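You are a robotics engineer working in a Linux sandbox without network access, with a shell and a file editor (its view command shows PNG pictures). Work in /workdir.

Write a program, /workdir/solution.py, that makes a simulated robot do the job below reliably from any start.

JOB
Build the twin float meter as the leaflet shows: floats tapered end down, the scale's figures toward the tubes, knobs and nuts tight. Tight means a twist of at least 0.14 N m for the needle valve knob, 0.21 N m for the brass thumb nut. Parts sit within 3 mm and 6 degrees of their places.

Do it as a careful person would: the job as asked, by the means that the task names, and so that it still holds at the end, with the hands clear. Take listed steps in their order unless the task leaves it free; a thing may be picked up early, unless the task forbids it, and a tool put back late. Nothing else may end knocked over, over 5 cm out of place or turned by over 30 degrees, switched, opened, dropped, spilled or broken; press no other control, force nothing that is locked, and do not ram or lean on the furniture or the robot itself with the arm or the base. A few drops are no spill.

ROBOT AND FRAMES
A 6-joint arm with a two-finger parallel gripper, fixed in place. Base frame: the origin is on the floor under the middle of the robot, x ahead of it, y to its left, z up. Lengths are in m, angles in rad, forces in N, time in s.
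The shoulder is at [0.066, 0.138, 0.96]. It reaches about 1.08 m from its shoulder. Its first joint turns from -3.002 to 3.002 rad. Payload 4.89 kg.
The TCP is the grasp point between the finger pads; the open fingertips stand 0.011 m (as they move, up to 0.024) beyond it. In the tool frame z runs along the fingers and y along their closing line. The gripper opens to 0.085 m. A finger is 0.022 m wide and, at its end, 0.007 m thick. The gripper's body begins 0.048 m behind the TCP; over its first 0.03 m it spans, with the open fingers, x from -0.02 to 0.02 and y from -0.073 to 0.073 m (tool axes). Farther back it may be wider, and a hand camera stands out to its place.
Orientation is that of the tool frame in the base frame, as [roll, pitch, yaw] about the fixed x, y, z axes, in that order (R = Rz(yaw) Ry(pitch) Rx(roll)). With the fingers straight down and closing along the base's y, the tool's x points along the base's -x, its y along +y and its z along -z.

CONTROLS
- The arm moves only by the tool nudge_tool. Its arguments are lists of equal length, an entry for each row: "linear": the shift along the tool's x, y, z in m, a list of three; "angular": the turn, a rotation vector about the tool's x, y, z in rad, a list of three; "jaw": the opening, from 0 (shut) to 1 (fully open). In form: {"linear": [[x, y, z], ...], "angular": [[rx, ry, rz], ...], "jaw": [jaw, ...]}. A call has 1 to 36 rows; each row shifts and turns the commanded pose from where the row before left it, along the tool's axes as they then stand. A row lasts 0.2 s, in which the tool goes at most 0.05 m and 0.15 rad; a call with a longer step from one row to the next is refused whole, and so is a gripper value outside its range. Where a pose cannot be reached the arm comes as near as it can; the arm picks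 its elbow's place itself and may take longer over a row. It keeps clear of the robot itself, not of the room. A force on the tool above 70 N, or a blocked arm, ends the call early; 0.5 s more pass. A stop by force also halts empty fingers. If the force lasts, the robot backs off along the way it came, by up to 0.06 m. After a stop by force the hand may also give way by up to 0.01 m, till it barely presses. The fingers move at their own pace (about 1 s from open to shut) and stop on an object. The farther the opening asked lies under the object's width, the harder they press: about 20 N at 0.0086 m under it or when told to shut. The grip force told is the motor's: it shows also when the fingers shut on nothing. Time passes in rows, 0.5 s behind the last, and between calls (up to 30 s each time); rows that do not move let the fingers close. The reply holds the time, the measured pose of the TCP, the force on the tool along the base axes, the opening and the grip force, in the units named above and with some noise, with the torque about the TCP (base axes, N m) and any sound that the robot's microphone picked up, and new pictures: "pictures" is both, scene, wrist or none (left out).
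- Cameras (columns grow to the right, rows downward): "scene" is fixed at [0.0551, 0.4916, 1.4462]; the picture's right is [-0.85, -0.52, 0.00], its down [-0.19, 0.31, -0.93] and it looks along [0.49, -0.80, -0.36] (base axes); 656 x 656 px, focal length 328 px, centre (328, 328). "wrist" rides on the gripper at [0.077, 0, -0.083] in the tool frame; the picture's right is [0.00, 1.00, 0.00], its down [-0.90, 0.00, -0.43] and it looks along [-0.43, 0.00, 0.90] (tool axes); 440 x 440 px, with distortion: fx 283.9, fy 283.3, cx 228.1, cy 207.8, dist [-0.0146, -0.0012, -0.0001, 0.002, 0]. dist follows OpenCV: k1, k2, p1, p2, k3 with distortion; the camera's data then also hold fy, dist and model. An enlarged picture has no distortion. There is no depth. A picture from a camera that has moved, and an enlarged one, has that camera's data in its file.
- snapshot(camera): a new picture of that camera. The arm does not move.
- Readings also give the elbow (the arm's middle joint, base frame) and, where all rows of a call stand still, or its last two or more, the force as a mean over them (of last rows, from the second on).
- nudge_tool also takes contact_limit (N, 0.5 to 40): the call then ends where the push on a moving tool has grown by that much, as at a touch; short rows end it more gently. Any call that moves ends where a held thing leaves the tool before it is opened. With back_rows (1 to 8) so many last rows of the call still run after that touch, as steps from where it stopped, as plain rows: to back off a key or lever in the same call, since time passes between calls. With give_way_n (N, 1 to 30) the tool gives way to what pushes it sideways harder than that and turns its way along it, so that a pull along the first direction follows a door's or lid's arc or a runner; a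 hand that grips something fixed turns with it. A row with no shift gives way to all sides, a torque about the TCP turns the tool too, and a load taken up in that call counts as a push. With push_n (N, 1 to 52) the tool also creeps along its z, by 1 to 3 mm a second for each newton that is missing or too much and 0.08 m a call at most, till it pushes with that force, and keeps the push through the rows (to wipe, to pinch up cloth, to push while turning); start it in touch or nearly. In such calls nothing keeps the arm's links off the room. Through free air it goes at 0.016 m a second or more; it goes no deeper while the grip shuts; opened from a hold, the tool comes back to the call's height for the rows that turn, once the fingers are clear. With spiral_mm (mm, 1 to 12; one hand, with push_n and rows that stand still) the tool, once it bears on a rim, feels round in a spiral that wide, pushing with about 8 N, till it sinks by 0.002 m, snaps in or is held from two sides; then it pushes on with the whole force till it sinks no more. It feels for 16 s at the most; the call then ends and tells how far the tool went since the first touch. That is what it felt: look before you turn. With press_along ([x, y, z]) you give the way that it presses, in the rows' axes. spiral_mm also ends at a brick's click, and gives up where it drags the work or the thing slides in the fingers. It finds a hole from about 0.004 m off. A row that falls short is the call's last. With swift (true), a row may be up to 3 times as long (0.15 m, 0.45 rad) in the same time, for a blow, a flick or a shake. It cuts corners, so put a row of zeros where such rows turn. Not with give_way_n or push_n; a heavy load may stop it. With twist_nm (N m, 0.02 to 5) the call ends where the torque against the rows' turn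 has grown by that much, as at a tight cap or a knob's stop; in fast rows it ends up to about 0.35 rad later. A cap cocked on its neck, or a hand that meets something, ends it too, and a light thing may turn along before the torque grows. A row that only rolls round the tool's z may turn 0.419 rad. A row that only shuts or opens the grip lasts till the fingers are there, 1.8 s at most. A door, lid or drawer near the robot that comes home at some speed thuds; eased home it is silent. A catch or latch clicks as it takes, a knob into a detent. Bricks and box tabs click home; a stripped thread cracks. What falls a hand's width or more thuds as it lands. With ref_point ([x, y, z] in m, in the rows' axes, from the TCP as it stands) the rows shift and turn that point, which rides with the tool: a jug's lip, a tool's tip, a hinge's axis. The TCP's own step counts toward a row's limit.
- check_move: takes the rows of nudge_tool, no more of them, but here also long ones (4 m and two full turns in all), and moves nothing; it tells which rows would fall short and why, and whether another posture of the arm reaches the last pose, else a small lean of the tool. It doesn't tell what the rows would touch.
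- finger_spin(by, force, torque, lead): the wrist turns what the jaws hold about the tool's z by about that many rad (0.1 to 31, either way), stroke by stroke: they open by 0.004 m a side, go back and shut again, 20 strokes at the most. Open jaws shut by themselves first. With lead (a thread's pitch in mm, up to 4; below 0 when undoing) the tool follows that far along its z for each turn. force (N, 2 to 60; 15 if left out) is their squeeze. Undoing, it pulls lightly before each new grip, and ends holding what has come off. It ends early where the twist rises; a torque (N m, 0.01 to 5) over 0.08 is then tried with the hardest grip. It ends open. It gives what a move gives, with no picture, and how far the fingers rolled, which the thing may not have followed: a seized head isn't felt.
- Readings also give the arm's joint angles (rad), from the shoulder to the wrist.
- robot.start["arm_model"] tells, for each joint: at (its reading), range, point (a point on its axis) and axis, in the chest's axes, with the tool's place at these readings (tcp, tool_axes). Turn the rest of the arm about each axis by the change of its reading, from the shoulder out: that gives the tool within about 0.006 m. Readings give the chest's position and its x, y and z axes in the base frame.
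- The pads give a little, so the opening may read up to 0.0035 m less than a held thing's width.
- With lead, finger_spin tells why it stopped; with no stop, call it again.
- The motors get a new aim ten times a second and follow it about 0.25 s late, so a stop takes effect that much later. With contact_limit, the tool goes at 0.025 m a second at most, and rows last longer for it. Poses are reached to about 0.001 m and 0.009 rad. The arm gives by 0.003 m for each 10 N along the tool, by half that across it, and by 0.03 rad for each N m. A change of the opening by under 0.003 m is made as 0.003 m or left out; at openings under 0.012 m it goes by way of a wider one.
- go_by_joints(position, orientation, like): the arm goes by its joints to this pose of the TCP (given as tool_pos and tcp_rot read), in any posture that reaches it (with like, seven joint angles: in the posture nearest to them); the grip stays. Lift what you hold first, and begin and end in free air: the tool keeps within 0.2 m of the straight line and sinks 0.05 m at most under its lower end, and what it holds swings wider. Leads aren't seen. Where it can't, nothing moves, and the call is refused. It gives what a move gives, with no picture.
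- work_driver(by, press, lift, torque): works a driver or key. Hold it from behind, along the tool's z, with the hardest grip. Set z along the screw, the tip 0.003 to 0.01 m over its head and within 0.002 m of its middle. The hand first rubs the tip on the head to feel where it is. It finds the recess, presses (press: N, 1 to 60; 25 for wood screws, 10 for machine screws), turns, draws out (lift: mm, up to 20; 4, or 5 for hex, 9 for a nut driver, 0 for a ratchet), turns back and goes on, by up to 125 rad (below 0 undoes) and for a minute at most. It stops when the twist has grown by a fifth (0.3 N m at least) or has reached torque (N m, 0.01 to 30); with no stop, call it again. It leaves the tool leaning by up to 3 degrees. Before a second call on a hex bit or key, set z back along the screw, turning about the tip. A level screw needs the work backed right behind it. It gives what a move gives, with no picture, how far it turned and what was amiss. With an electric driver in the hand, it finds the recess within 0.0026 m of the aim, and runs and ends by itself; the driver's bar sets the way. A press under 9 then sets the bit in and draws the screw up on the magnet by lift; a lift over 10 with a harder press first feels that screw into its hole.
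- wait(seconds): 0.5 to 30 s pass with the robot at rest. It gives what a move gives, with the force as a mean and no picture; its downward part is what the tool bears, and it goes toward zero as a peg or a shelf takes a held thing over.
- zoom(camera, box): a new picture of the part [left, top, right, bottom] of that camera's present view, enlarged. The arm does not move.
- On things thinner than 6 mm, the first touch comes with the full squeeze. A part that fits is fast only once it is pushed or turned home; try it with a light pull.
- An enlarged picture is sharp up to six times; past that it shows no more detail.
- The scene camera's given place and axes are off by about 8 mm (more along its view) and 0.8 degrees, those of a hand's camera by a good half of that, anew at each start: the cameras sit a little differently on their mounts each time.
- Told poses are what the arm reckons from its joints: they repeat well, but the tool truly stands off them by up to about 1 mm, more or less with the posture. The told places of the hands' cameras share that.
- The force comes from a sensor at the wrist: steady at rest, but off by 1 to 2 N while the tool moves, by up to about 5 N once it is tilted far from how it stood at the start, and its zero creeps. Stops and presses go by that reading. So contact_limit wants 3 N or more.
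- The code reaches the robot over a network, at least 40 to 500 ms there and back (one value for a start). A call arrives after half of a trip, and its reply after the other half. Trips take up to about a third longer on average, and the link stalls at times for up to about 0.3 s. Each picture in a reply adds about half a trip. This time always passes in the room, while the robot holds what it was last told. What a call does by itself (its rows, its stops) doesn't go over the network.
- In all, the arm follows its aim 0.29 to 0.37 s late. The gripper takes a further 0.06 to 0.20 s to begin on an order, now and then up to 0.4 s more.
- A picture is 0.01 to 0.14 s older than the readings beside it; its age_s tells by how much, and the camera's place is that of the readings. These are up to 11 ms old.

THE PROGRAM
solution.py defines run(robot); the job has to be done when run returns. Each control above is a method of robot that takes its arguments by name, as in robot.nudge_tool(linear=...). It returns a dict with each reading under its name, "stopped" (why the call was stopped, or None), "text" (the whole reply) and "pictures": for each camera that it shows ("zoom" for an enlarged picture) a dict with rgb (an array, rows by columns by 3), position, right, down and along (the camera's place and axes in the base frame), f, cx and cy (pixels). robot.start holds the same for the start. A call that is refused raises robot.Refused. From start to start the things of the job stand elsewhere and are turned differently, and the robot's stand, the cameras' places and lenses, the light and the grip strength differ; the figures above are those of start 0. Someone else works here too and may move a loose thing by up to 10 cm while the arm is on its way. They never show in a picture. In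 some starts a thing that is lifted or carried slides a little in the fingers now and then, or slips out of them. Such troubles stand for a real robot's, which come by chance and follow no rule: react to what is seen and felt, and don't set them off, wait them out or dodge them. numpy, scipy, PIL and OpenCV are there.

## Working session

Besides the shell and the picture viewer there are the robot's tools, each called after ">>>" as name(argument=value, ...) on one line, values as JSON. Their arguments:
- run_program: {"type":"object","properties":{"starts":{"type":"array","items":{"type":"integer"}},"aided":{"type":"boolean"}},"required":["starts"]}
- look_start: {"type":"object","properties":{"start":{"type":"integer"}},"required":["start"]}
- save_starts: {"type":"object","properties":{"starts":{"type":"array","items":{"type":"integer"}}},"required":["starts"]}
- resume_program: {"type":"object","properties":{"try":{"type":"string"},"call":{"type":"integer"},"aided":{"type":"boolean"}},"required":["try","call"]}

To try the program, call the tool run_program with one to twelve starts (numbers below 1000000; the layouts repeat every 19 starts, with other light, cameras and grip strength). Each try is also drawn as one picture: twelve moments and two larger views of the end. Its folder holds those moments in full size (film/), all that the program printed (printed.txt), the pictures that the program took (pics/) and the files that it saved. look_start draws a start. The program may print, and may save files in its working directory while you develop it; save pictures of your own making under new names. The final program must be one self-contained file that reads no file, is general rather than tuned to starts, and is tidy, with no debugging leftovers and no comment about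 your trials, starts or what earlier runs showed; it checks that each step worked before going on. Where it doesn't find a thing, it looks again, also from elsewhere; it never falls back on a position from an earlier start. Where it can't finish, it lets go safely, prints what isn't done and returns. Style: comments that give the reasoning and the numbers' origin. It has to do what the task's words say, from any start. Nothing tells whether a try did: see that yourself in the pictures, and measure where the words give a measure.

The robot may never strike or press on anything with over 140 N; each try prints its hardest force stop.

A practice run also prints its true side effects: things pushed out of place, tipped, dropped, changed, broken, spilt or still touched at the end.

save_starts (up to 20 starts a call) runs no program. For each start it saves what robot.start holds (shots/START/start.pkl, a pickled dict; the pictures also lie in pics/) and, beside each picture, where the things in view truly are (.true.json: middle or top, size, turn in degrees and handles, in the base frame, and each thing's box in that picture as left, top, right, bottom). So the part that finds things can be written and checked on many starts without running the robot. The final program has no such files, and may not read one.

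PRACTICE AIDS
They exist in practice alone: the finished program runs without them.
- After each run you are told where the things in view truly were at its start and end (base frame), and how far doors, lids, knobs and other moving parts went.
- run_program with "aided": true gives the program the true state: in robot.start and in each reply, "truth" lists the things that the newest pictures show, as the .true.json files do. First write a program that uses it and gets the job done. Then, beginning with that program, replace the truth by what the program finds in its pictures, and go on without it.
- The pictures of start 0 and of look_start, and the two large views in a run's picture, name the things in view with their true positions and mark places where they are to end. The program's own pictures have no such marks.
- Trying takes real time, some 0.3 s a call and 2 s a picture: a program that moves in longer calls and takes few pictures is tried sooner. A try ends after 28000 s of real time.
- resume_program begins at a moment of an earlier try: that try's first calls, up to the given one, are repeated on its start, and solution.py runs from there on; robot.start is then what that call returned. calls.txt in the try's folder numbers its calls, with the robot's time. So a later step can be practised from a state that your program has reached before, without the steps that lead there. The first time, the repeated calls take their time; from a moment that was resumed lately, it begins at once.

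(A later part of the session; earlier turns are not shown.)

```bash
cd /workdir; cat dev/p10_geom.py dev/p40_arm.py dev/p50_world.py
```

```text
import contextlib
import functools
import itertools

import cv2
import numpy as np
from scipy.optimize import least_squares
from scipy.spatial.transform import Rotation

MM = 0.001
EX, EY, EZ = np.eye(3)


# ------------------------------------------------------------------ geometry

def unit(v):
    v = np.asarray(v, float)
    return v / np.maximum(np.linalg.norm(v, axis=-1, keepdims=True), 1e-12)


def turn(vector):
    """The rotation matrix of a rotation vector."""
    return cv2.Rodrigues(np.asarray(vector, float))[0]


def turn_vector(R):
    return Rotation.from_matrix(R).as_rotvec()


def swing(a, b):
    """The rotation vector of the shortest turn that takes direction a to b."""
    axis = np.cross(a, b)
    if np.linalg.norm(axis) < 1e-9:
        axis = np.cross(a, EX if abs(a[0]) < 0.9 else EY)
    return unit(axis) * angle(a, b)


def angle(a, b):
    return float(np.arctan2(np.linalg.norm(np.cross(a, b)), np.dot(a, b)))


def heading(azimuth):
    return np.array([np.cos(azimuth), np.sin(azimuth), 0.0])


def wrap(a):
    return (a + np.pi) % (2 * np.pi) - np.pi


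class Pose:
    """A rigid placement: pose(points) takes points from its own frame to the outer one."""

    def __init__(self, p=(0, 0, 0), R=None):
        self.p = np.array(p, float)
        self.R = np.eye(3) if R is None else np.array(R, float)

    def __call__(self, points):
        return np.asarray(points, float) @ self.R.T + self.p

    def __matmul__(self, other):
        return Pose(self(other.p), self.R @ other.R)

    def local(self, points):
        return (np.asarray(points, float) - self.p) @ self.R

    def inverse(self):
        return Pose(-self.p @ self.R, self.R.T)

    def shifted(self, by):
        return Pose(self.p + by, self.R)

    def turned(self, vector, about):
        R = turn(vector)
        return Pose(about + R @ (self.p - about), R @ self.R)

    @property
    def axis(self):
        return self.R[:, 2]

    @property
    def yaw(self):
        return float(np.arctan2(self.R[1, 0], self.R[0, 0]))


def level_pose(p, yaw=0.0):
    return Pose(p, turn(yaw * EZ))


# -------------------------------------------------------------------- shapes
# A shape tells the signed distance of points to its surface (for clearances and for what hides
# what) and its contour as seen from an eye (for fitting it to pictures). Sizes are given in mm.

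STEP_EDGE, DARK_LINE = 0, 1


class Contour:
    """Points on visible edges, with the edges' directions and their kind."""

    def __init__(self, points, tangents, kinds=STEP_EDGE):
        self.points = np.asarray(points, float).reshape(-1, 3)
        self.tangents = np.broadcast_to(tangents, self.points.shape)
        self.kinds = np.broadcast_to(kinds, len(self.points))

    def __getitem__(self, keep):
        return Contour(self.points[keep], self.tangents[keep], self.kinds[keep])

    def placed(self, pose):
        return Contour(pose(self.points), self.tangents @ pose.R.T, self.kinds)

    @staticmethod
    def join(pieces):
        return Contour(*(np.concatenate([getattr(c, name) for c in pieces])
                         for name in ("points", "tangents", "kinds")))


def segment(a, b, count):
    a, b = np.array(a, float), np.array(b, float)
    return Contour((a + np.outer((np.arange(count) + 0.5) / count, b - a)) * MM, unit(b - a))


def circle(x, y, z, radius, count=36, kind=STEP_EDGE):
    t = (np.arange(count) + 0.5) * 2 * np.pi / count
    c, s, o = np.cos(t), np.sin(t), np.zeros(count)
    return Contour((np.c_[c, s, o] * radius + [x, y, z]) * MM, np.c_[-s, c, o], kind)


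def rectangle(x, y, z, half_x, half_y, counts, corner=2.0):
    """A level rectangle's sides, without its rounded corners."""
    sides = []
    for s in (-1, 1):
        sides.append(segment((x - half_x + corner, y + s * half_y, z),
                             (x + half_x - corner, y + s * half_y, z), counts[0]))
        sides.append(segment((x + s * half_x, y - half_y + corner, z),
                             (x + s * half_x, y + half_y - corner, z), counts[1]))
    return Contour.join(sides)


def flanks(eye, x, y, low, high, count):
    """The two outline edges of an upright cone frustum; low and high are (radius, height)."""
    towards = np.arctan2(eye[1] / MM - y, eye[0] / MM - x)
    reach = max(np.hypot(eye[0] / MM - x, eye[1] / MM - y), 1e-6)
    slope = (high[0] - low[0]) / (high[1] - low[1])
    spread = np.arccos(np.clip((low[0] + slope * (eye[2] / MM - low[1])) / reach, -1, 1))
    return Contour.join([segment(heading(a) * low[0] + [x, y, low[1]],
                                 heading(a) * high[0] + [x, y, high[1]], count)
                         for a in (towards - spread, towards + spread)])


class Box:
    def __init__(self, xs, ys, zs):
        self.low, self.high = np.array([xs, ys, zs], float).T * MM

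    def distance(self, points):
        out = np.maximum(self.low - points, points - self.high)
        return np.linalg.norm(np.maximum(out, 0), axis=-1) + np.minimum(out.max(-1), 0)


class Tent:
    """A roof on the ground: its ridge runs along x, `front` behind the edge at y = 0."""

    def __init__(self, half, front, back, height):
        self.low, self.high = np.array([[-half, 0, 0], [half, back, height]]) * MM
        self.corners = np.array([(s * half, y, z) for s in (-1, 1) for y, z in ((0, 0), (front, height), (back, 0))]) * MM
        self.normals = unit([(1, 0, 0), (-1, 0, 0), (0, -height, front), (0, height, back - front)])
        self.offsets = (self.corners @ self.normals.T).max(0)

    def distance(self, points):
        return (points @ self.normals.T - self.offsets).max(-1)


def box_corners(solid):
    """The corners of the box round a solid or a shape."""
    return np.array(list(itertools.product(*zip(solid.low, solid.high))))


class Post:
    """An upright solid cylinder."""

    def __init__(self, x, y, radius, zs):
        self.middle, self.radius = np.array([x, y]) * MM, radius * MM
        self.low = np.array([x - radius, y - radius, zs[0]]) * MM
        self.high = np.array([x + radius, y + radius, zs[1]]) * MM

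    def distance(self, points):
        side = np.hypot(points[..., 0] - self.middle[0], points[..., 1] - self.middle[1]) - self.radius
        end = np.maximum(self.low[2] - points[..., 2], points[..., 2] - self.high[2])
        return np.hypot(np.maximum(side, 0), np.maximum(end, 0)) + np.minimum(np.maximum(side, end), 0)


def blocked(points, eye, solid, pose=None, skin=0.15 * MM):
    """Which of the points are hidden from the eye by the solid, which stands at the pose."""
    if pose is not None:
        points, eye = pose.local(points), pose.local(eye)
    ray = eye - points
    length = np.linalg.norm(ray, axis=1)
    ray = ray / length[:, None]
    with np.errstate(divide="ignore", invalid="ignore"):
        a, b = (solid.low - MM - points) / ray, (solid.high + MM - points) / ray
    enter = np.maximum(np.nanmax(np.minimum(a, b), 1), 0.4 * MM)
    leave = np.minimum(np.nanmin(np.maximum(a, b), 1), length)
    hidden = np.zeros(len(points), bool)
    near = np.flatnonzero(enter < leave)
    if len(near):
        # The steps are closest where the ray sets out, since a point's own body hides it there.
        t = enter[near, None] + (leave - enter)[near, None] * np.linspace(0, 1, 22) ** 1.5
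        hidden[near] = (solid.distance(points[near, None] + t[..., None] * ray[near, None]) < -skin).any(1)
    return hidden


class Shape:
    """A thing made of simple solids, with the edges by which it is recognised."""

    def __init__(self, solids, edges, posts=(), clear=False):
        self.solids, self.fixed_edges, self.posts = solids, edges, posts
        self.opaque = [] if clear else solids
        self.low = np.min([s.low for s in solids], 0)
        self.high = np.max([s.high for s in solids], 0)
        self.middle = (self.low + self.high) / 2
        self.size = float(np.linalg.norm(self.high - self.low))

    def all_edges(self, eye):
        return Contour.join(self.fixed_edges + [flanks(eye, *post) for post in self.posts])

    def contour(self, eye):
        edges = self.all_edges(eye)
        hidden = np.zeros(len(edges.points), bool)
        for solid in self.opaque:
            hidden |= blocked(edges.points, eye, solid)
        return edges[~hidden]


class Lathe:
    """A solid of revolution about z; its profile lists (radius, height) round the material."""
    CELL, MARGIN = 0.1, 3.0

    def __init__(self, profile):
        profile = np.array(profile, float)
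        radius, height = profile.max(0)
        self.low = np.array([-radius, -radius, 0]) * MM
        self.high = np.array([radius, radius, height]) * MM
        # The distances are tabled over a section through the whole body, then halved at the axis.
        columns, rows = int((radius + self.MARGIN) / self.CELL), int((height + 2 * self.MARGIN) / self.CELL)
        section = np.zeros((rows, 2 * columns + 1), np.uint8)
        for side in (-1, 1):
            outline = np.c_[columns + side * profile[:, 0] / self.CELL, (profile[:, 1] + self.MARGIN) / self.CELL]
            cv2.fillPoly(section, [np.round(outline).astype(np.int32)], 1)
        outside, inside = (cv2.distanceTransform(m, cv2.DIST_L2, 5) for m in (1 - section, section))
        self.table = ((outside - np.maximum(inside - 1, 0)) * self.CELL * MM)[:, columns:]

    def distance(self, points):
        r = np.hypot(points[..., 0], points[..., 1]) / (self.CELL * MM)
        z = (points[..., 2] / MM + self.MARGIN) / self.CELL
        column, row = np.minimum(r, self.table.shape[1] - 1), np.clip(z, 0, self.table.shape[0] - 1)
        beyond = np.hypot(r - column, z - row) * self.CELL * MM
        return self.table[np.rint(row).astype(int), np.rint(column).astype(int)] + beyond


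def turned_shape(profile, marks=()):
    """A turned part. Its profile starts on the axis and runs out, up and back in."""
    edges = [circle(0, 0, z, r, int(14 + 2 * r)) for r, z in profile if r > 0]
    posts = [(0, 0, low, high, int(np.clip((high[1] - low[1]) / 1.5, 1, 16)))
             for low, high in zip(profile, profile[1:]) if high[1] - low[1] > 1.4]
    return Shape([Lathe(profile)], edges + list(marks), posts)


# ------------------------------------------------------------------- the arm

FULL_GAP = 85 * MM
STILL = np.zeros(3)


def fingertip(gap):
    """How far the fingertips stand beyond the TCP: the fingers swing on links of 57.5 mm."""
    return float(np.sqrt(57.5 ** 2 - (gap / MM / 2 - 5.5) ** 2) - 33) * MM


def shell(outline, half_width, spacing):
    """Points all over a slab whose (y, z) outline is given; it reaches half_width(z) to each side."""
    outline = np.array(outline, np.float32)
    rim = np.concatenate([np.linspace(a, b, int(np.linalg.norm(b - a) / spacing) + 1, endpoint=False)
                          for a, b in zip(outline, np.roll(outline, -1, 0))])
    low, high = outline.min(0), outline.max(0)
    face = [(y, z) for y in np.arange(low[0], high[0], spacing) for z in np.arange(low[1], high[1], spacing)
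            if cv2.pointPolygonTest(outline, (float(y), float(z)), True) > spacing / 2]
    points = [(s * half_width(z), y, z) for y, z in face for s in (-1, 1)]
    for y, z in rim:
        points += [(x, y, z) for x in np.linspace(-half_width(z), half_width(z), int(2 * half_width(z) / spacing) + 2)]
    return np.array(points)


@functools.lru_cache(None)
def gripper_balls(gap_mm):
    """The hand's surface as small balls (x, y, z, radius) in the tool frame, at an opening.

    The sizes come from the task's figures and from pictures of the hand. Where the balls lie
    far apart, or the sizes are less sure, their radius makes up for it.
    """
    face, tip = gap_mm / 2, fingertip(gap_mm * MM) / MM
    knuckle = np.interp(gap_mm, (0, 40, 85), (63, 69, 72)), np.interp(gap_mm, (0, 40, 85), (-66, -77, -90))
    finger = [
        (shell([(face, tip), (face + 7, tip), (face + 7, tip - 38), (face, tip - 38)], lambda z: 11, 2.5), 0.0),
        (shell([(face + 7, tip - 7), (face + 13, tip - 7), (face + 28, tip - 40), (face + 7, tip - 40)],
               lambda z: 7.5, 3.5), 0.5),
        (shell([(face, tip - 40), (face + 28, tip - 40), (face + 35, tip - 53), knuckle, (45, -104), (0, -104), (0, -48)],
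               lambda z: np.interp(z, (-70, -40, -30), (19.5, 18, 13.5)), 6), 1.5)]
    pieces = [(points * [1, s, 1], radius) for points, radius in finger for s in (-1, 1)]
    pieces.append((np.concatenate([circle(0, 0, z, 35, 28).points / MM for z in range(-180, -90, 10)]), 4.0))
    for near, far, low, high, half in ((66, 96, -119, -88, 20), (35, 66, -119, -92, 14), (-55, -32, -123, -87, 16)):
        block = shell([(near, low), (far, low), (far, high), (near, high)], lambda z, half=half: half, 6)
        pieces.append((block[:, [1, 0, 2]], 2.0))
    return np.concatenate([np.c_[points, np.full(len(points), radius)] for points, radius in pieces]) * MM


class Linkage:
    """The arm's joints: after the first, three parallel axes, then an offset wrist."""
    STRETCH = 0.25  # the least bend of the elbow that is used: a straight arm can't follow a line
    RESERVE = 0.08  # of each joint's range

    def __init__(self, start):
        model = start["arm_model"]
        point, axis = np.array(model["point"]), np.array(model["axis"])
        self.root = start["chest position"] + point[0]
        self.upper, self.fore = (np.linalg.norm(np.cross(point[b] - point[a], axis[1])) for a, b in ((1, 3), (3, 4)))
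        self.side = (point[5] - point[0]) @ axis[1]
        self.offset = abs((point[6] - point[5]) @ axis[5])
        self.hand = (model["tcp"] - point[5]) @ axis[6]
        self.low, self.high = np.delete(model["range"], 2, 0).T + [[self.RESERVE], [-self.RESERVE]]
        self.low[2] = self.STRETCH

    def wrist(self, position, z):
        """The wrist's middle, the first joint's angle, the parallel axes and the wrist's offset."""
        middle = position - self.hand * z
        out = middle - self.root
        azimuth = np.arctan2(out[1], out[0]) - np.arcsin(min(self.side / np.hypot(*out[:2]), 1))
        across = heading(azimuth + np.pi / 2)
        return middle, azimuth, across, unit(np.cross(z, across))

    def roll(self, pose):
        ahead = self.wrist(pose.p, pose.axis)[3]
        return float(np.arctan2(ahead @ pose.R[:, 1], -ahead @ pose.R[:, 0]))

    def rolled(self, position, z, roll):
        x = turn(z * roll) @ -self.wrist(position, z)[3]
        return Pose(position, np.c_[x, np.cross(z, x), z])

    def solve(self, pose):
        """The joint angles for a pose and balls round the forearm and wrist, or None out of reach."""
        middle, azimuth, across, ahead = self.wrist(pose.p, pose.axis)
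        corner, forward = middle - self.offset * ahead, heading(azimuth)
        far, high = (corner - self.root) @ forward, corner[2] - self.root[2]
        bend = (far ** 2 + high ** 2 - self.upper ** 2 - self.fore ** 2) / (2 * self.upper * self.fore)
        elbow = np.arccos(np.clip(bend, -1, 1))
        shoulder = np.arctan2(far, high) - np.arctan2(self.fore * np.sin(elbow), self.upper + self.fore * np.cos(elbow))
        angles = np.array([azimuth, shoulder, elbow, shoulder + elbow + np.arctan2(ahead[2], ahead @ forward),
                           angle(pose.axis, across), self.roll(pose)])
        if (angles < self.low).any() or (angles > self.high).any():
            return None
        joint = self.root + self.upper * (np.sin(shoulder) * forward + np.cos(shoulder) * EZ)
        chain = [joint, corner - self.side * across, corner, middle - 0.02 * pose.axis, middle + 0.06 * pose.axis]
        centres = np.concatenate([np.linspace(a, b, 6) for a, b in zip(chain, chain[1:])])
        return angles, np.c_[centres, np.full(len(centres), 0.052)]

    def way(self, a, b, stride, swerve):
        """Poses after a up to b, on a straight line; the last joint keeps within its range."""
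        tilt, rolls = swing(a.axis, b.axis), (self.roll(a), self.roll(b))
        count = int(max(np.linalg.norm(b.p - a.p) / stride,
                        (np.linalg.norm(tilt) + abs(rolls[1] - rolls[0])) / swerve)) + 1
        return [self.rolled(a.p + t * (b.p - a.p), turn(t * tilt) @ a.axis, rolls[0] + t * (rolls[1] - rolls[0]))
                for t in np.arange(1, count + 1) / count]


class Arm:
    """Moves the tool, and keeps the latest readings.

    Rows count from the commanded pose, which isn't told; `aim` keeps track of it. Each move ends
    about 0.25 mm off it, so to plan from the measured pose would double that error.
    """
    ROWS = 36

    def __init__(self, robot):
        self.robot, self.linkage = robot, Linkage(robot.start)
        self.note(robot.start)
        self.aim, self.opening = self.pose, self.gap

    def note(self, reply):
        self.pose = Pose(reply["tool_pos"], Rotation.from_euler("xyz", reply["tcp_rot"]).as_matrix())
        self.force, self.torque = np.array(reply["wrist_force"]), np.array(reply["ft_torque"])
        self.gap, self.stopped = reply["finger_gap"], reply["stopped"]
        self.reply = reply  #D

    def send(self, rows, **options):
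        """Runs rows of (shift, spin, opening), given in the tool's axes. False if it was stopped."""
        for first in range(0, len(rows), self.ROWS):
            shifts, spins, openings = (np.array(column, float) for column in zip(*rows[first:first + self.ROWS]))
            self.note(self.robot.nudge_tool(linear=shifts.tolist(), angular=spins.tolist(),
                                            jaw=np.clip(openings / FULL_GAP, 0, 1).tolist(), **options))
            self.opening = openings[-1]
            for shift, spin in zip(shifts, spins):
                self.aim = self.aim @ Pose(shift, turn(spin))
            off = self.pose.p - self.aim.p, turn_vector(self.pose.R @ self.aim.R.T)
            if self.stopped or np.linalg.norm(off[0]) > 5 * MM or np.linalg.norm(off[1]) > 0.05:
                self.aim = self.pose
            elif np.linalg.norm(self.force) < 2.5:
                self.aim = Pose(self.aim.p + off[0] / 4, turn(off[1] / 4) @ self.aim.R)
            if self.stopped:
                return False
        return True

    def follow(self, poses, rest=2, **options):
        """Runs through the poses, a row each, then stands for some rows. False if it was stopped."""
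        rows = []
        for a, b in zip([self.aim] + poses, poses):
            shift, spin = b.p - a.p, turn_vector(a.R.T @ b.R)
            # A row takes 0.05 m and 0.15 rad at most.
            count = int(max(np.linalg.norm(shift) / 0.049, np.linalg.norm(spin) / 0.149)) + 1
            rows += [(shift / count @ a.R @ turn(spin * k / count), spin / count, self.opening) for k in range(count)]
        return self.send(rows + [(STILL, STILL, self.opening)] * rest, **options)

    def line(self, goal, stride=0.02, **options):
        """A straight, short move, at a stride (m) a row."""
        start, spin = self.aim, turn_vector(goal.R @ self.aim.R.T)
        count = int(max(np.linalg.norm(goal.p - start.p) / stride, np.linalg.norm(spin) / 0.1)) + 1
        return self.follow([Pose(start.p + t * (goal.p - start.p), turn(t * spin) @ start.R)
                            for t in np.arange(1, count + 1) / count], **options)

    def rise(self, by):
        return self.line(self.aim.shifted(by * EZ), 0.01)

    def set_gap(self, gap):
        self.opening = gap
        self.follow([])


# ------------------------------------------------------- what stands where

class Trouble(Exception):
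    """A step didn't work; the message says what was seen or felt."""


class NoWay(Trouble):
    """The arm can't get there; nothing has moved."""


class Thing:
    def __init__(self, name, shape, pose=None, coats=()):
        self.name, self.shape, self.pose, self.coats = name, shape, pose, coats

    @property
    def middle(self):
        return self.pose(self.shape.middle)

    def distance(self, points):
        return np.min([solid.distance(self.pose.local(points)) for solid in self.shape.solids], 0)

    def balls(self):
        """Balls that cover the thing, in its own frame."""
        size = self.shape.high - self.shape.low
        counts = np.ceil(size / (8 * MM)).astype(int)
        cells = (np.indices(counts).reshape(3, -1).T + 0.5) / counts
        return np.c_[self.shape.low + cells * size, np.full(len(cells), 4 * MM)]


class Part(Thing):
    def __init__(self, kind, pose=None):
        super().__init__(kind.name, kind.shape, pose, [Coat(None, kind.hull)])
        self.kind = kind
        self.on_base = None  # once it is mounted: its pose in the base's frame
        self.turning = 0.0  # how far it has been screwed in


class Seat:
    """A pose for parts of some kinds, on a carrier or in the room, and how far (mm) below its rim that is."""

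    def __init__(self, kinds, local, carrier=None, depth=0):
        self.kinds, self.local, self.carrier, self.depth = kinds, local, carrier, depth * MM

    @property
    def pose(self):
        return self.local if self.carrier is None else self.carrier.pose @ self.local


def at_mm(x, y, z):
    return Pose(np.array([x, y, z]) * MM)


def placed(balls, pose):
    return np.c_[pose(balls[:, :3]), balls[:, 3]]


class Obstacles:
    """The solids of some things, as they stand now, and the bench's top."""
    FAR = 25 * MM

    def __init__(self, things, bench_height):
        self.bench_height = bench_height
        self.solids = [(solid, thing.pose) for thing in things for solid in thing.shape.solids]
        corners = np.array([pose(box_corners(solid)) for solid, pose in self.solids]).reshape(-1, 8, 3)
        self.low, self.high = corners.min(1) - self.FAR, corners.max(1) + self.FAR

    def gaps(self, balls):
        """The least gap of a set of balls (or of each of several sets) to each solid nearby."""
        x, y, z, radius = np.moveaxis(balls, -1, 0)
        gaps = [(z - radius).min(-1) - self.bench_height]
        low, high = np.array([[c.min(), c.max()] for c in (x, y, z)]).T
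        for k in np.flatnonzero(((self.low < high) & (self.high > low)).all(1)):
            (x0, y0, _), (x1, y1, z1) = self.low[k], self.high[k]
            near = (z < z1) & (x > x0) & (x < x1) & (y > y0) & (y < y1)
            if near.any():
                solid, pose = self.solids[k]
                gap = np.full(near.shape, self.FAR)
                gap[near] = solid.distance(pose.local(balls[near][:, :3])) - radius[near]
                gaps.append(gap.min(-1))
        return np.array(gaps)

    def clearance(self, balls):
        return self.gaps(balls).min(0)

    def crowding(self, balls):
        """A cost for passing near things: about 1 for each at 1 mm, and no way at all under that."""
        gaps = self.gaps(balls)
        return np.where(gaps.min(0) < 0.8 * MM, np.inf, np.exp((MM - np.maximum(gaps, 0)) / (3 * MM)).sum(0))


class World:
    """All that is known of the bench, and the arm that moves over it."""

    def __init__(self, robot):
        self.robot, self.arm = robot, Arm(robot)
        self.bench_height = BENCH_HEIGHT
        self.base = Thing("meter base", BASE, None, BASE_COATS)
        self.things, self.parts, self.holders = [], [], []
        self.held, self.in_hand = None, None

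    def standing(self, *but):
        return [t for t in [self.base] + self.things + self.parts
                if t.pose is not None and t is not self.held and t not in but]

    def move_base(self, pose):
        self.base.pose = pose
        for part in self.parts:
            if part.on_base is not None:
                part.pose = pose @ part.on_base

    def obstacles(self, *but):
        return Obstacles(self.standing(*but), self.bench_height)

    def floor(self, point):
        """The height of the broad, level surface at or under a point."""
        tops = [thing.pose.p[2] + solid.high[2] for thing in self.standing() if thing.shape.opaque
                for solid in thing.shape.solids if isinstance(solid, Box) and min((solid.high - solid.low)[:2]) > 0.1
                and solid.distance(np.r_[thing.pose.local(point)[:2], solid.high[2]]) <= 0]
        return max([self.bench_height] + [top for top in tops if top < point[2] + 3 * MM])

    def moving_balls(self):
        balls = gripper_balls(round(self.arm.gap / MM))
        return balls if self.held is None else np.r_[balls, placed(self.held.balls(), self.in_hand)]

    def clearance(self, pose, balls, obstacles):
        """Of the hand and the arm at a pose of the tool; below zero also where it is out of reach."""
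        posture = self.arm.linkage.solve(pose)
        return -1.0 if posture is None else obstacles.clearance(np.r_[placed(balls, pose), posture[1]])

    def climb(self, pose, height, balls):
        """Corner poses from a pose up to a height. Where the reach ends, the hand goes on leaning
        toward the robot about its lowest point, and then is drawn toward the robot."""
        linkage = self.arm.linkage
        line = [pose.shifted(up * EZ) for up in np.linspace(0, max(height - pose.p[2], 0), 25)]
        straight = next((p for p in line[::-1] if linkage.solve(p) is not None), pose)
        top, inward = line[-1], unit((linkage.root - pose.p) * [1, 1, 0])
        foot = min(top(balls[::5, :3]), key=lambda point: point[2])
        for k in range(24):
            if linkage.solve(top) is not None:
                break
            moved = top.turned(0.05 * np.cross(EZ, inward), foot) if k < 6 else top.shifted(0.015 * inward)
            top = linkage.rolled(moved.p, moved.axis, linkage.roll(top))
        return [pose, straight, top]

    def route(self, goal, balls):
        """Corner poses of the lowest clear way to the goal: those up and across, and those down again.

        Nothing on the bench overhangs, so straight up and down are clear wherever their ends are.
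        """
        start, way = self.arm.aim, self.arm.linkage.way
        obstacles = self.obstacles()
        for height in np.arange(min(start.p[2], goal.p[2]), max(start.p[2], goal.p[2]) + 0.3, 0.025):
            up, down = self.climb(start, height, balls), self.climb(goal, height, balls)
            legs = [(up[2], down[2], 15 * MM)] + [(a, b, 0.0) for _, a, b in (up, down) if a is not b]
            if all(self.clearance(pose, balls, obstacles) > room
                   for a, b, room in legs for pose in [b] + way(a, b, 0.02, 0.12) + ([a] if room else [])):
                return up + down[2:], down[::-1]
        raise NoWay("no clear way for the arm")

    def travel(self, goal, gap=None):
        """Goes to a pose by a clear way; on top of it the fingers take on a new opening, if one is given."""
        if self.held is not None:
            # The part may have slid in the fingers, so it comes down slowly and stops at a touch.
            across, down = self.route(goal, self.moving_balls())
            self.pass_through(across)
            self.pass_through(down, contact_limit=8)
        elif gap is None or abs(gap - self.arm.gap) < 1.5 * MM:
            across, down = self.route(goal, self.moving_balls())
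            self.pass_through(across + down[1:])
        else:
            across, down = self.route(goal, np.r_[self.moving_balls(), gripper_balls(round(gap / MM))])
            self.pass_through(across)
            self.arm.set_gap(gap)
            self.pass_through(down)

    def pass_through(self, corners, **options):
        poses = []
        for a, b in zip(corners, corners[1:]):
            if np.linalg.norm(b.p - a.p) > 0.1 * MM or not np.allclose(a.R, b.R, atol=1e-3):
                # The arm follows late and cuts corners, so it stands a row at each.
                poses += self.arm.linkage.way(a, b, 0.04, 0.14) + [b]
        if poses and not self.arm.follow(poses, rest=1, **options):
            raise Trouble(f"the arm was stopped on its way: {self.arm.stopped}")
```

```bash
cd /workdir; cat dev/p20_models.py dev/p60_grips.py
```

```text
# ------------------------------------------------------- the things of the job
# All sizes are in mm, measured by fitting these models to enlarged pictures. Each thing's frame
# has its origin under its middle and z up, as it stands in the finished meter.

BENCH_HEIGHT = 0.74

BLOCK_TOP, PORT_TOP, ROD_TOP = 40, 49, 184
TUBE_LINE, ROD_X, SOCKET_X, PORT_X, PORT_Y = 8, 54, 22, 34, -45
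FRONT_SLOT, BACK_SLOT = -18, 34

# The base's x runs to the right and its y to the back, as seen from the knobs' side.
BASE = Shape(
    [Box((-90, 90), (-68, 68), (0, 14)), Box((-66, 66), (-60, 44), (0, BLOCK_TOP)),
     Box((-88, 88), (-18, -2), (14, 36))]
    + [Post(s * ROD_X, TUBE_LINE, 4, (BLOCK_TOP, ROD_TOP)) for s in (-1, 1)]
    + [Post(s * PORT_X, PORT_Y, 8, (BLOCK_TOP, PORT_TOP)) for s in (-1, 1)],
    [rectangle(0, -8, BLOCK_TOP + 0.2, 66, 52, (24, 20), 4),
     circle(-SOCKET_X, TUBE_LINE, BLOCK_TOP + 0.2, 17, 32), circle(SOCKET_X, TUBE_LINE, BLOCK_TOP + 0.2, 14, 28)]
    + [rectangle(0, y, BLOCK_TOP + 0.2, 40.3, 2.3, (16, 2), 1) for y in (FRONT_SLOT, BACK_SLOT)]
    + [circle(s * PORT_X, PORT_Y, PORT_TOP + 0.3, r, n) for s in (-1, 1) for r, n in ((7.9, 20), (4.3, 14))]
    + [circle(s * ROD_X, TUBE_LINE, ROD_TOP, 3, 10) for s in (-1, 1)],
    [(s * ROD_X, TUBE_LINE, (4, BLOCK_TOP + 3), (4, 160), 10) for s in (-1, 1)])


def bush_shape(r):
    return turned_shape([(0, 0), (r - 1.2, 0), (r, 1.2), (r, 18), (r - 1.9, 18), (r - 3.1, 16.8), (r - 3.1, 8), (0, 8)],
                        [circle(0, 0, 8, 1.4, 8)])


def stop_shape(r):
    return turned_shape([(0, 0), (r - 6.3, 0), (r - 4.8, 1.5), (r - 4.8, 8), (r - 1, 8), (r, 9), (r, 19),
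                         (r - 1, 20), (0, 20)])


def float_shape(r, foot):
    return turned_shape([(0, 0), (foot, 0), (r, 6), (r, 19), (r, 22.5), (r - 0.4, 23), (0, 23)])


KNOB_SHAPE = turned_shape([(0, 0), (1, 0), (3, 3.6), (3, 8.5), (5.8, 8.5), (5.8, 16.5), (12, 16.5), (13, 17.4),
                           (13, 28.7), (11.9, 30), (0, 30)])
NUT_SHAPE = turned_shape([(4.3, 0), (8, 0), (8, 5), (13.2, 5), (14, 5.8), (14, 14), (13.2, 15), (4.3, 15)])


def tube_shape(r):
    """Clear glass: it hides nothing of itself and is known by its five dark rings."""
    rings = [circle(0, 0, z, r, 36, DARK_LINE) for z in (20, 35, 50, 65, 80)]
    return Shape([Lathe([(r - 3, 0), (r, 0), (r, 100), (r - 3, 100)])], rings + [circle(0, 0, z, r, 20) for z in (0, 100)],
                 [(0, 0, (r, 0), (r, 100), 12)], clear=True)


def plate_shape(marks):
    """A plate 80 x 104 with its face toward -y; marks are edges on that face as (x, z, x, z)."""
    half = 1.6  # it is nearly 4 mm thick, but its edges are rounded
    edges = [rectangle(0, 0, z, 40, half, (16, 2), 0.7) for z in (0, 104)]
    edges += [segment((s * 40, y, 1), (s * 40, y, 103), 12) for s in (-1, 1) for y in (-half, half)]
    edges += [segment((a, -half, b), (c, -half, d), int(2 + np.hypot(c - a, d - b) / 5)) for a, b, c, d in marks]
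    return Shape([Box((-40, 40), (-half, half), (0, 104))], edges)


SCALE_SHAPE = plate_shape([(s * 17, 94, s * 38, 94) for s in (-1, 1)]
                          + [(s * 15.7, 95, s * 15.7, 102) for s in (-1, 1)])
GUARD_SHAPE = plate_shape([(-39, 94, 39, 94)])
HEAD_SHAPE = Shape([Box((-66, 66), (-17, 17), (0, 16))],
                   [rectangle(0, 0, z, 66, 17, (24, 8), 5) for z in (0, 16)]
                   + [circle(s * ROD_X, 0, 16, 4.7, 20) for s in (-1, 1)])

TRAY_FLOOR, TRAY_RIM = 4, 12


def tray_shape(holders, edges):
    rims = [Box((-125, 125), sorted((s * 126, s * 130)), (0, TRAY_RIM)) for s in (-1, 1)]
    rims += [Box(sorted((s * 121, s * 125)), (-130, 130), (0, TRAY_RIM)) for s in (-1, 1)]
    return Shape([Box((-125, 125), (-130, 130), (0, TRAY_FLOOR))] + rims + holders,
                 [rectangle(0, 0, TRAY_RIM, 124.3 - w, 129.3 - w, (30, 30), 5) for w in (0, 3)] + edges)


TUBE_HOLDERS = ((-60.5, 84, 16.5), (39.5, 84, 13.5))
KNOB_HOLDERS = ((-88, -87), (-28, -87))
SCALE_HOLDER, GUARD_HOLDER = 103.5, 47.5
TUBE_TRAY = tray_shape([Post(x, y, r, (0, 16)) for x, y, r in TUBE_HOLDERS],
                       [circle(x, y, 16, r - w, 16) for x, y, r in TUBE_HOLDERS for w in (0, 3)])
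FRAME_TRAY = tray_shape([Box((-46, 46), (y - 6, y + 6), (0, 20)) for y in (SCALE_HOLDER, GUARD_HOLDER)]
                        + [Post(x, y, 7, (0, 12)) for x, y in KNOB_HOLDERS],
                        [rectangle(0, y, 20, 46, 6, (10, 2)) for y in (SCALE_HOLDER, GUARD_HOLDER)]
                        + [circle(x, y, 12, r, 10) for x, y in KNOB_HOLDERS for r in (3.5, 7)])


# An A3 sheet that leans back by 27 degrees. It is found within 6 mm, so it is made 8 mm wider.
LEAFLET = Shape([Tent(218, 135, 260, 270)], [])


# -------------------------------------------------------------------- paints

class Paint:
    """A colour, as windows of hue (degrees), saturation and value; each may count less than fully.

    The windows hold about 98 % of a paint's pixels, once the trays are balanced to TRAY_BEIGE.
    """
    SOFTNESS = np.array([3, 0.06, 0.06], np.float32)

    def __init__(self, *windows):
        self.windows = [(np.array(w[:3], np.float32).T, w[3] if len(w) > 3 else 1) for w in windows]

    def likeness(self, hsv):
        return np.max([weight * np.clip(np.minimum(hsv - low, high - hsv) / self.SOFTNESS + 0.5, 0, 1).min(-1)
                       for (low, high), weight in self.windows], 0)


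TRAY_BEIGE = np.array([185, 174, 153])
ANY_HUE = (-70, 310)
RED = Paint(((-15, 14), (0.5, 2), (0.15, 2)))
ORANGE = Paint(((15, 32), (0.7, 2), (0.25, 2)))
YELLOW = Paint(((41, 56), (0.66, 2), (0.25, 2)))
GREEN = Paint(((105, 155), (0.35, 2), (0.04, 2)))
BLUE = Paint(((213, 235), (0.5, 2), (0.15, 2)))
BLACK = Paint((ANY_HUE, (-1, 0.55), (-1, 0.24)), (ANY_HUE, (-1, 0.55), (-1, 0.33), 0.5))
WHITE = Paint((ANY_HUE, (-1, 0.13), (0.5, 2)))
# Bare metal takes on the colours round it.
SILVER = Paint((ANY_HUE, (-1, 0.15), (0.5, 2)), (ANY_HUE, (-1, 0.4), (0.25, 2), 0.45))
# Where brass glints it is nearly white, which speaks for it only a little.
BRASS = Paint(((24, 47), (0.34, 0.72), (0.2, 2)), (ANY_HUE, (-1, 0.5), (0.92, 2), 0.6))
# Glass tints the beige trays and the blue bench toward the hues that lie between the two. Seen
# steeply it hardly does, so their own colours speak only a little against it.
TINT = ((49, 206), (-1, 0.33), (0.28, 2))
GLASS = Paint(TINT, (ANY_HUE, (-1, 2), (-1, 2), 0.33))
# A single pane may show no tint at all, so nothing speaks against it.
PANE = Paint(TINT, (ANY_HUE, (-1, 2), (-1, 2), 0.5))


class Coat:
    """A convex piece of a thing in one paint. With `beyond`, a direction and a distance (mm), it is
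    drawn only for eyes on the far side of that plane: there it covers the coats listed before."""

    def __init__(self, paint, points, beyond=None):
        self.paint, self.points, self.beyond = paint, points, beyond

    def shows(self, eye):
        return self.beyond is None or eye @ self.beyond[0] > self.beyond[1] * MM


def hoops(*profile, at=(0, 0)):
    """Points round an upright axis, at each (radius, height) of a profile."""
    return np.concatenate([circle(*at, z, r, 16).points for r, z in profile])


def block(xs, ys, zs):
    return box_corners(Box(xs, ys, zs))


# What the fixtures have in the paints of the parts.
BASE_COATS = ([Coat(BLACK, block((-92, 92), (-70, 70), (0, 14))), Coat(WHITE, block((-68, 68), (-62, 46), (14, 42)))]
              + [Coat(BRASS, hoops((11, BLOCK_TOP), (11, PORT_TOP), at=(s * PORT_X, PORT_Y))) for s in (-1, 1)]
              + [Coat(BRASS, block(sorted((s * 66, s * 90)), (-21, 1), (14, 38))) for s in (-1, 1)])
LEAFLET_COATS = [Coat(None, LEAFLET.solids[0].corners)]


# --------------------------------------------------------------------- parts

ROUND = np.radians(np.arange(0, 360, 10))
ACROSS, ENDWISE = np.radians([0, 180]), np.radians([90, 270])


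class Kind:
    """A sort of part. The pads may bear on it across `width`, between the heights of `band` (mm),
    with the tool's x at one of the azimuths round the part's axis. The last coat without a
    `beyond` is the one by which it is looked for. `mirrored` parts may go in either end up."""

    def __init__(self, name, shape, coats, width, band, azimuths=ROUND, mirrored=False):
        self.name, self.shape, self.coats, self.mirrored = name, shape, coats, mirrored
        self.azimuths, self.turned, self.plate = azimuths, azimuths is ROUND, azimuths is ENDWISE
        self.width, self.band = width * MM, np.array(band) * MM
        self.paint = [coat.paint for coat in coats if coat.beyond is None][-1]
        self.hull = np.concatenate([coat.points for coat in coats])


def bush_kind(name, r):
    return Kind(name, bush_shape(r), [Coat(GREEN, hoops((r - 1.2, 0), (r, 1.2), (r, 18)))], 2 * r, (1.2, 18))


def tube_kind(name, r):
    return Kind(name, tube_shape(r), [Coat(GLASS, hoops((r, 0), (r, 100)))], 2 * r, (60, 100), mirrored=True)


def float_kind(name, r, foot, paint):
    cap = hoops((r, 19), (r, 23))
    coats = [Coat(SILVER, cap), Coat(paint, hoops((foot, 0), (r, 6), (r, 19))), Coat(SILVER, cap, (EZ, 19))]
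    return Kind(name, float_shape(r, foot), coats, 2 * r, (6, 22.5))


def stop_kind(name, r):
    coats = [Coat(ORANGE, hoops((r - 6.3, 0), (r - 4.8, 1.5), (r - 4.8, 8))), Coat(ORANGE, hoops((r, 8.5), (r, 19.5)))]
    return Kind(name, stop_shape(r), coats, 2 * r, (9, 19))


STEM = hoops((5.8, 8.5), (5.8, 16.5))
KNOB = Kind("needle valve knob", KNOB_SHAPE,
            [Coat(SILVER, hoops((1, 0), (3, 3.6), (3, 8.5))), Coat(BRASS, STEM), Coat(YELLOW, hoops((13, 17), (13, 29.5))),
             Coat(BRASS, STEM, (-EZ, -16.5))], 26, (17.4, 28.7))
WIDE_BUSH, NARROW_BUSH = bush_kind("wide tube bush", 16.5), bush_kind("narrow tube bush", 13.5)
WIDE_TUBE, NARROW_TUBE = tube_kind("wide sight tube", 13), tube_kind("narrow sight tube", 10)
WIDE_FLOAT, NARROW_FLOAT = float_kind("wide float", 9, 6, RED), float_kind("narrow float", 6.25, 4, BLACK)
WIDE_STOP, NARROW_STOP = stop_kind("wide float stop", 14.5), stop_kind("narrow float stop", 11.5)
# The plates are held by their edges: at their slots a finger on a face would meet the stops.
SCALE = Kind("scale plate", SCALE_SHAPE,
             [Coat(WHITE, block((-40, 40), (-2, 2), (0, 104))), Coat(RED, block((-38, -16), (-2, -2), (95, 103)), (-EY, 2)),
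              Coat(BLACK, block((16, 38), (-2, -2), (95, 103)), (-EY, 2))], 80, (60, 104), ENDWISE)
GUARD = Kind("splash guard", GUARD_SHAPE,
             [Coat(PANE, block((-40, 40), (-2, 2), (0, 94))), Coat(BLUE, block((-40, 40), (-2, 2), (94, 104)))],
             80, (60, 104), ENDWISE)
HEAD = Kind("head block", HEAD_SHAPE, [Coat(BLUE, block((-66, 66), (-17, 17), (0, 16)))], 34, (0, 16), ACROSS, True)
NUT = Kind("brass thumb nut", NUT_SHAPE,
           [Coat(BRASS, hoops((8, 0), (8, 5))), Coat(BRASS, hoops((14, 5.4), (14, 14.6))),
            Coat(BLACK, hoops((4.3, 15)), (EZ, 15)), Coat(BLACK, hoops((4.3, 0)), (-EZ, 0))], 28, (5.8, 14))


# --------------------------------------------------------------------- grips

class Grip:
    """How the tool sits on a part (`tool`, in the part's frame), but for its azimuth round the axis."""

    def __init__(self, kind, tool):
        self.kind, self.tool = kind, tool
        self.turns = azimuth_turns(kind)
        # The pads are 22 mm wide and 38 mm long; a margin of 1 mm allows for a miss.
        x, _, z = tool.local(np.outer(np.arange(*kind.band, 0.5 * MM) + 0.25 * MM, EZ)).T
        depth = fingertip(kind.width) - z
        on_pad = (np.abs(x) < 10 * MM) & (depth > 0) & (depth < 36 * MM)
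        self.bearing = 0.5 * MM * on_pad.sum()
        self.cost = np.inf
        if on_pad.any():
            # A good grip bears on a good length of the part, well within the pads' edges.
            ample = min(0.75 * np.ptp(kind.band), max(0.2 * kind.band[1], 10 * MM))
            inside = np.minimum(11 * MM - np.abs(x), depth)[on_pad].max()
            self.cost = (3 * max(1 - self.bearing / ample, 0) ** 2 + 3 * max(1 - inside / (7 * MM), 0) ** 2
                         + 0.4 * (x[on_pad].mean() / (8 * MM)) ** 2 + 0.1 * angle(tool.axis, -EZ))

    def clear_of_palm(self):
        balls = gripper_balls(round(self.kind.width / MM))
        body = balls[balls[:, 3] > MM]
        return (self.kind.shape.solids[0].distance(self.tool(body[:, :3])) > body[:, 3]).all()

    def spread(self, balls, part_pose):
        """Where balls that ride with the tool are, for each azimuth."""
        centres = self.tool(balls[:, :3]) @ (part_pose.R @ self.turns).transpose(0, 2, 1) + part_pose.p
        return np.dstack([centres, np.tile(balls[:, 3], (len(self.turns), 1))])

    def slants(self, part_pose):
        """How far the tool leans off the vertical, for each azimuth."""
        return np.arccos(np.clip(-(self.turns @ self.tool.axis) @ part_pose.R[2], -1, 1))


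@functools.lru_cache(None)
def azimuth_turns(kind):
    return np.array([turn((azimuth - kind.azimuths[0]) * EZ) for azimuth in kind.azimuths])


@functools.lru_cache(None)
def grips_of(kind):
    """All grips that bear on 4 mm of the part or more. The fingers close square to its axis, and
    lean about that closing line; a spot near the part's top lies some depth behind their tips."""
    spot = max(kind.band.mean(), kind.band[1] - 14 * MM) * EZ
    grips = []
    for lean in np.radians(np.arange(-170, 181, 10)):
        R = turn(kind.azimuths[0] * EZ) @ np.diag([1, -1, -1]) @ turn(lean * EY)
        for depth, aside in itertools.product((-2, -0.5, 1, 2.5, 4, 5.5, 7, 9, 12), (0, -4, 4, -7, 7)):
            grips.append(Grip(kind, Pose(spot - R @ [aside * MM, 0, fingertip(kind.width) - depth * MM], R)))
    return [grip for grip in grips if grip.bearing >= 4 * MM]


@functools.lru_cache(None)
def swept_balls(open_mm, shut_mm):
    """The open hand, and its pads where they end up: they reach farther as they close."""
    shut = gripper_balls(shut_mm)
    return np.r_[gripper_balls(open_mm), shut[shut[:, 3] == 0][::3]]


class Stance:
    """The tool at a part, with the opening that the fingers have while they are off it."""

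    def __init__(self, cost=np.inf, pose=None, gap=None):
        self.cost, self.pose, self.gap = cost, pose, gap


STANDOFF = 40 * MM
STEEPEST = 1.75  # the tool leans at most a little beyond the level


def best_stance(world, grip, part_pose, obstacles, allowed=True, limit=np.inf):
    """The cheapest way to have a grip on a part at a pose, if one costs less than the limit."""
    best, linkage = Stance(limit), world.arm.linkage
    width, slants = round(grip.kind.width / MM), grip.slants(part_pose)
    for room, price in ((11, 0.0), (6, 0.5)):
        gap = min(width + room, 85)
        balls = swept_balls(gap, width)
        fixed = np.where(allowed & (slants < STEEPEST), price + 2 * slants ** 2, np.inf)
        if fixed.min() >= best.cost:
            break
        # A few of the balls give a bound that rules out most azimuths quickly.
        bounds = fixed + obstacles.crowding(grip.spread(balls[::11], part_pose))
        for k in np.argsort(bounds):
            if bounds[k] >= best.cost:
                break
            pose = part_pose @ Pose(R=grip.turns[k]) @ grip.tool
            posture = linkage.solve(pose)
            if posture is None or linkage.solve(pose.shifted(STANDOFF * EZ)) is None:
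                continue
            # With the last joint near its middle, the camera is on the robot's side.
            strain = 0.06 * posture[0][5] ** 2
            if bounds[k] + strain < best.cost:
                cost = fixed[k] + strain + obstacles.crowding(np.r_[placed(balls, pose), posture[1]])
                if cost < best.cost:
                    best = Stance(cost, pose, gap * MM)
    return best if best.pose is not None else Stance()


class Move:
    """A way to take a part from where it is to a goal: the stance for taking it, and the cost of it all."""

    def __init__(self, cost=np.inf, start=None, take=None, grip=None):
        self.cost, self.start, self.take, self.grip = cost, start, take, grip


def plan_move(world, part, goal, limit=np.inf):
    """The cheapest move of a part to a pose, if one costs less than the limit."""
    kind, obstacles, best = part.kind, world.obstacles(part), Move()
    tips = np.array([(x, s * (kind.width / 2 + y), fingertip(kind.width), 0)
                     for x in (-11 * MM, 0, 11 * MM) for y in (0, 10 * MM) for s in (-1, 1)])
    starts = [part.pose] + [part.pose.turned(np.pi * part.pose.R[:, 0], part.middle)] * kind.mirrored
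    # A plate keeps its face to the front: then the hand's azimuth is the same at both ends.
    choices = np.eye(2, dtype=bool) if kind.plate else [True]
    for start in sorted(starts, key=lambda pose: angle(pose.axis, goal.axis)):
        grips = [g for g in grips_of(kind) if max(g.slants(start).min(), g.slants(goal).min()) < STEEPEST
                 and g.cost + 2 * g.slants(start).min() ** 2 + 2 * g.slants(goal).min() ** 2 < limit]
        if not grips:
            continue
        # The fingertips alone tell what each grip costs at the least, so few have to be tried in full.
        taking, leaving = ((2 * np.array([g.slants(pose) for g in grips]) ** 2
                            + obstacles.crowding(np.array([g.spread(tips, pose) for g in grips]))).min(1)
                           for pose in (start, goal))
        bounds = taking + leaving + [g.cost for g in grips]
        for k in np.argsort(bounds):
            grip = grips[k]
            if bounds[k] >= limit:
                break
            for allowed in choices if grip.clear_of_palm else ():
                take = best_stance(world, grip, start, obstacles, allowed, limit - grip.cost - leaving[k])
                if take.pose is not None:
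                    leave = best_stance(world, grip, goal, obstacles, allowed, limit - grip.cost - take.cost)
                    if leave.pose is not None:
                        best = Move(grip.cost + take.cost + leave.cost, start, take, grip)
                        limit = 0.9 * best.cost - 0.05
    return best
```

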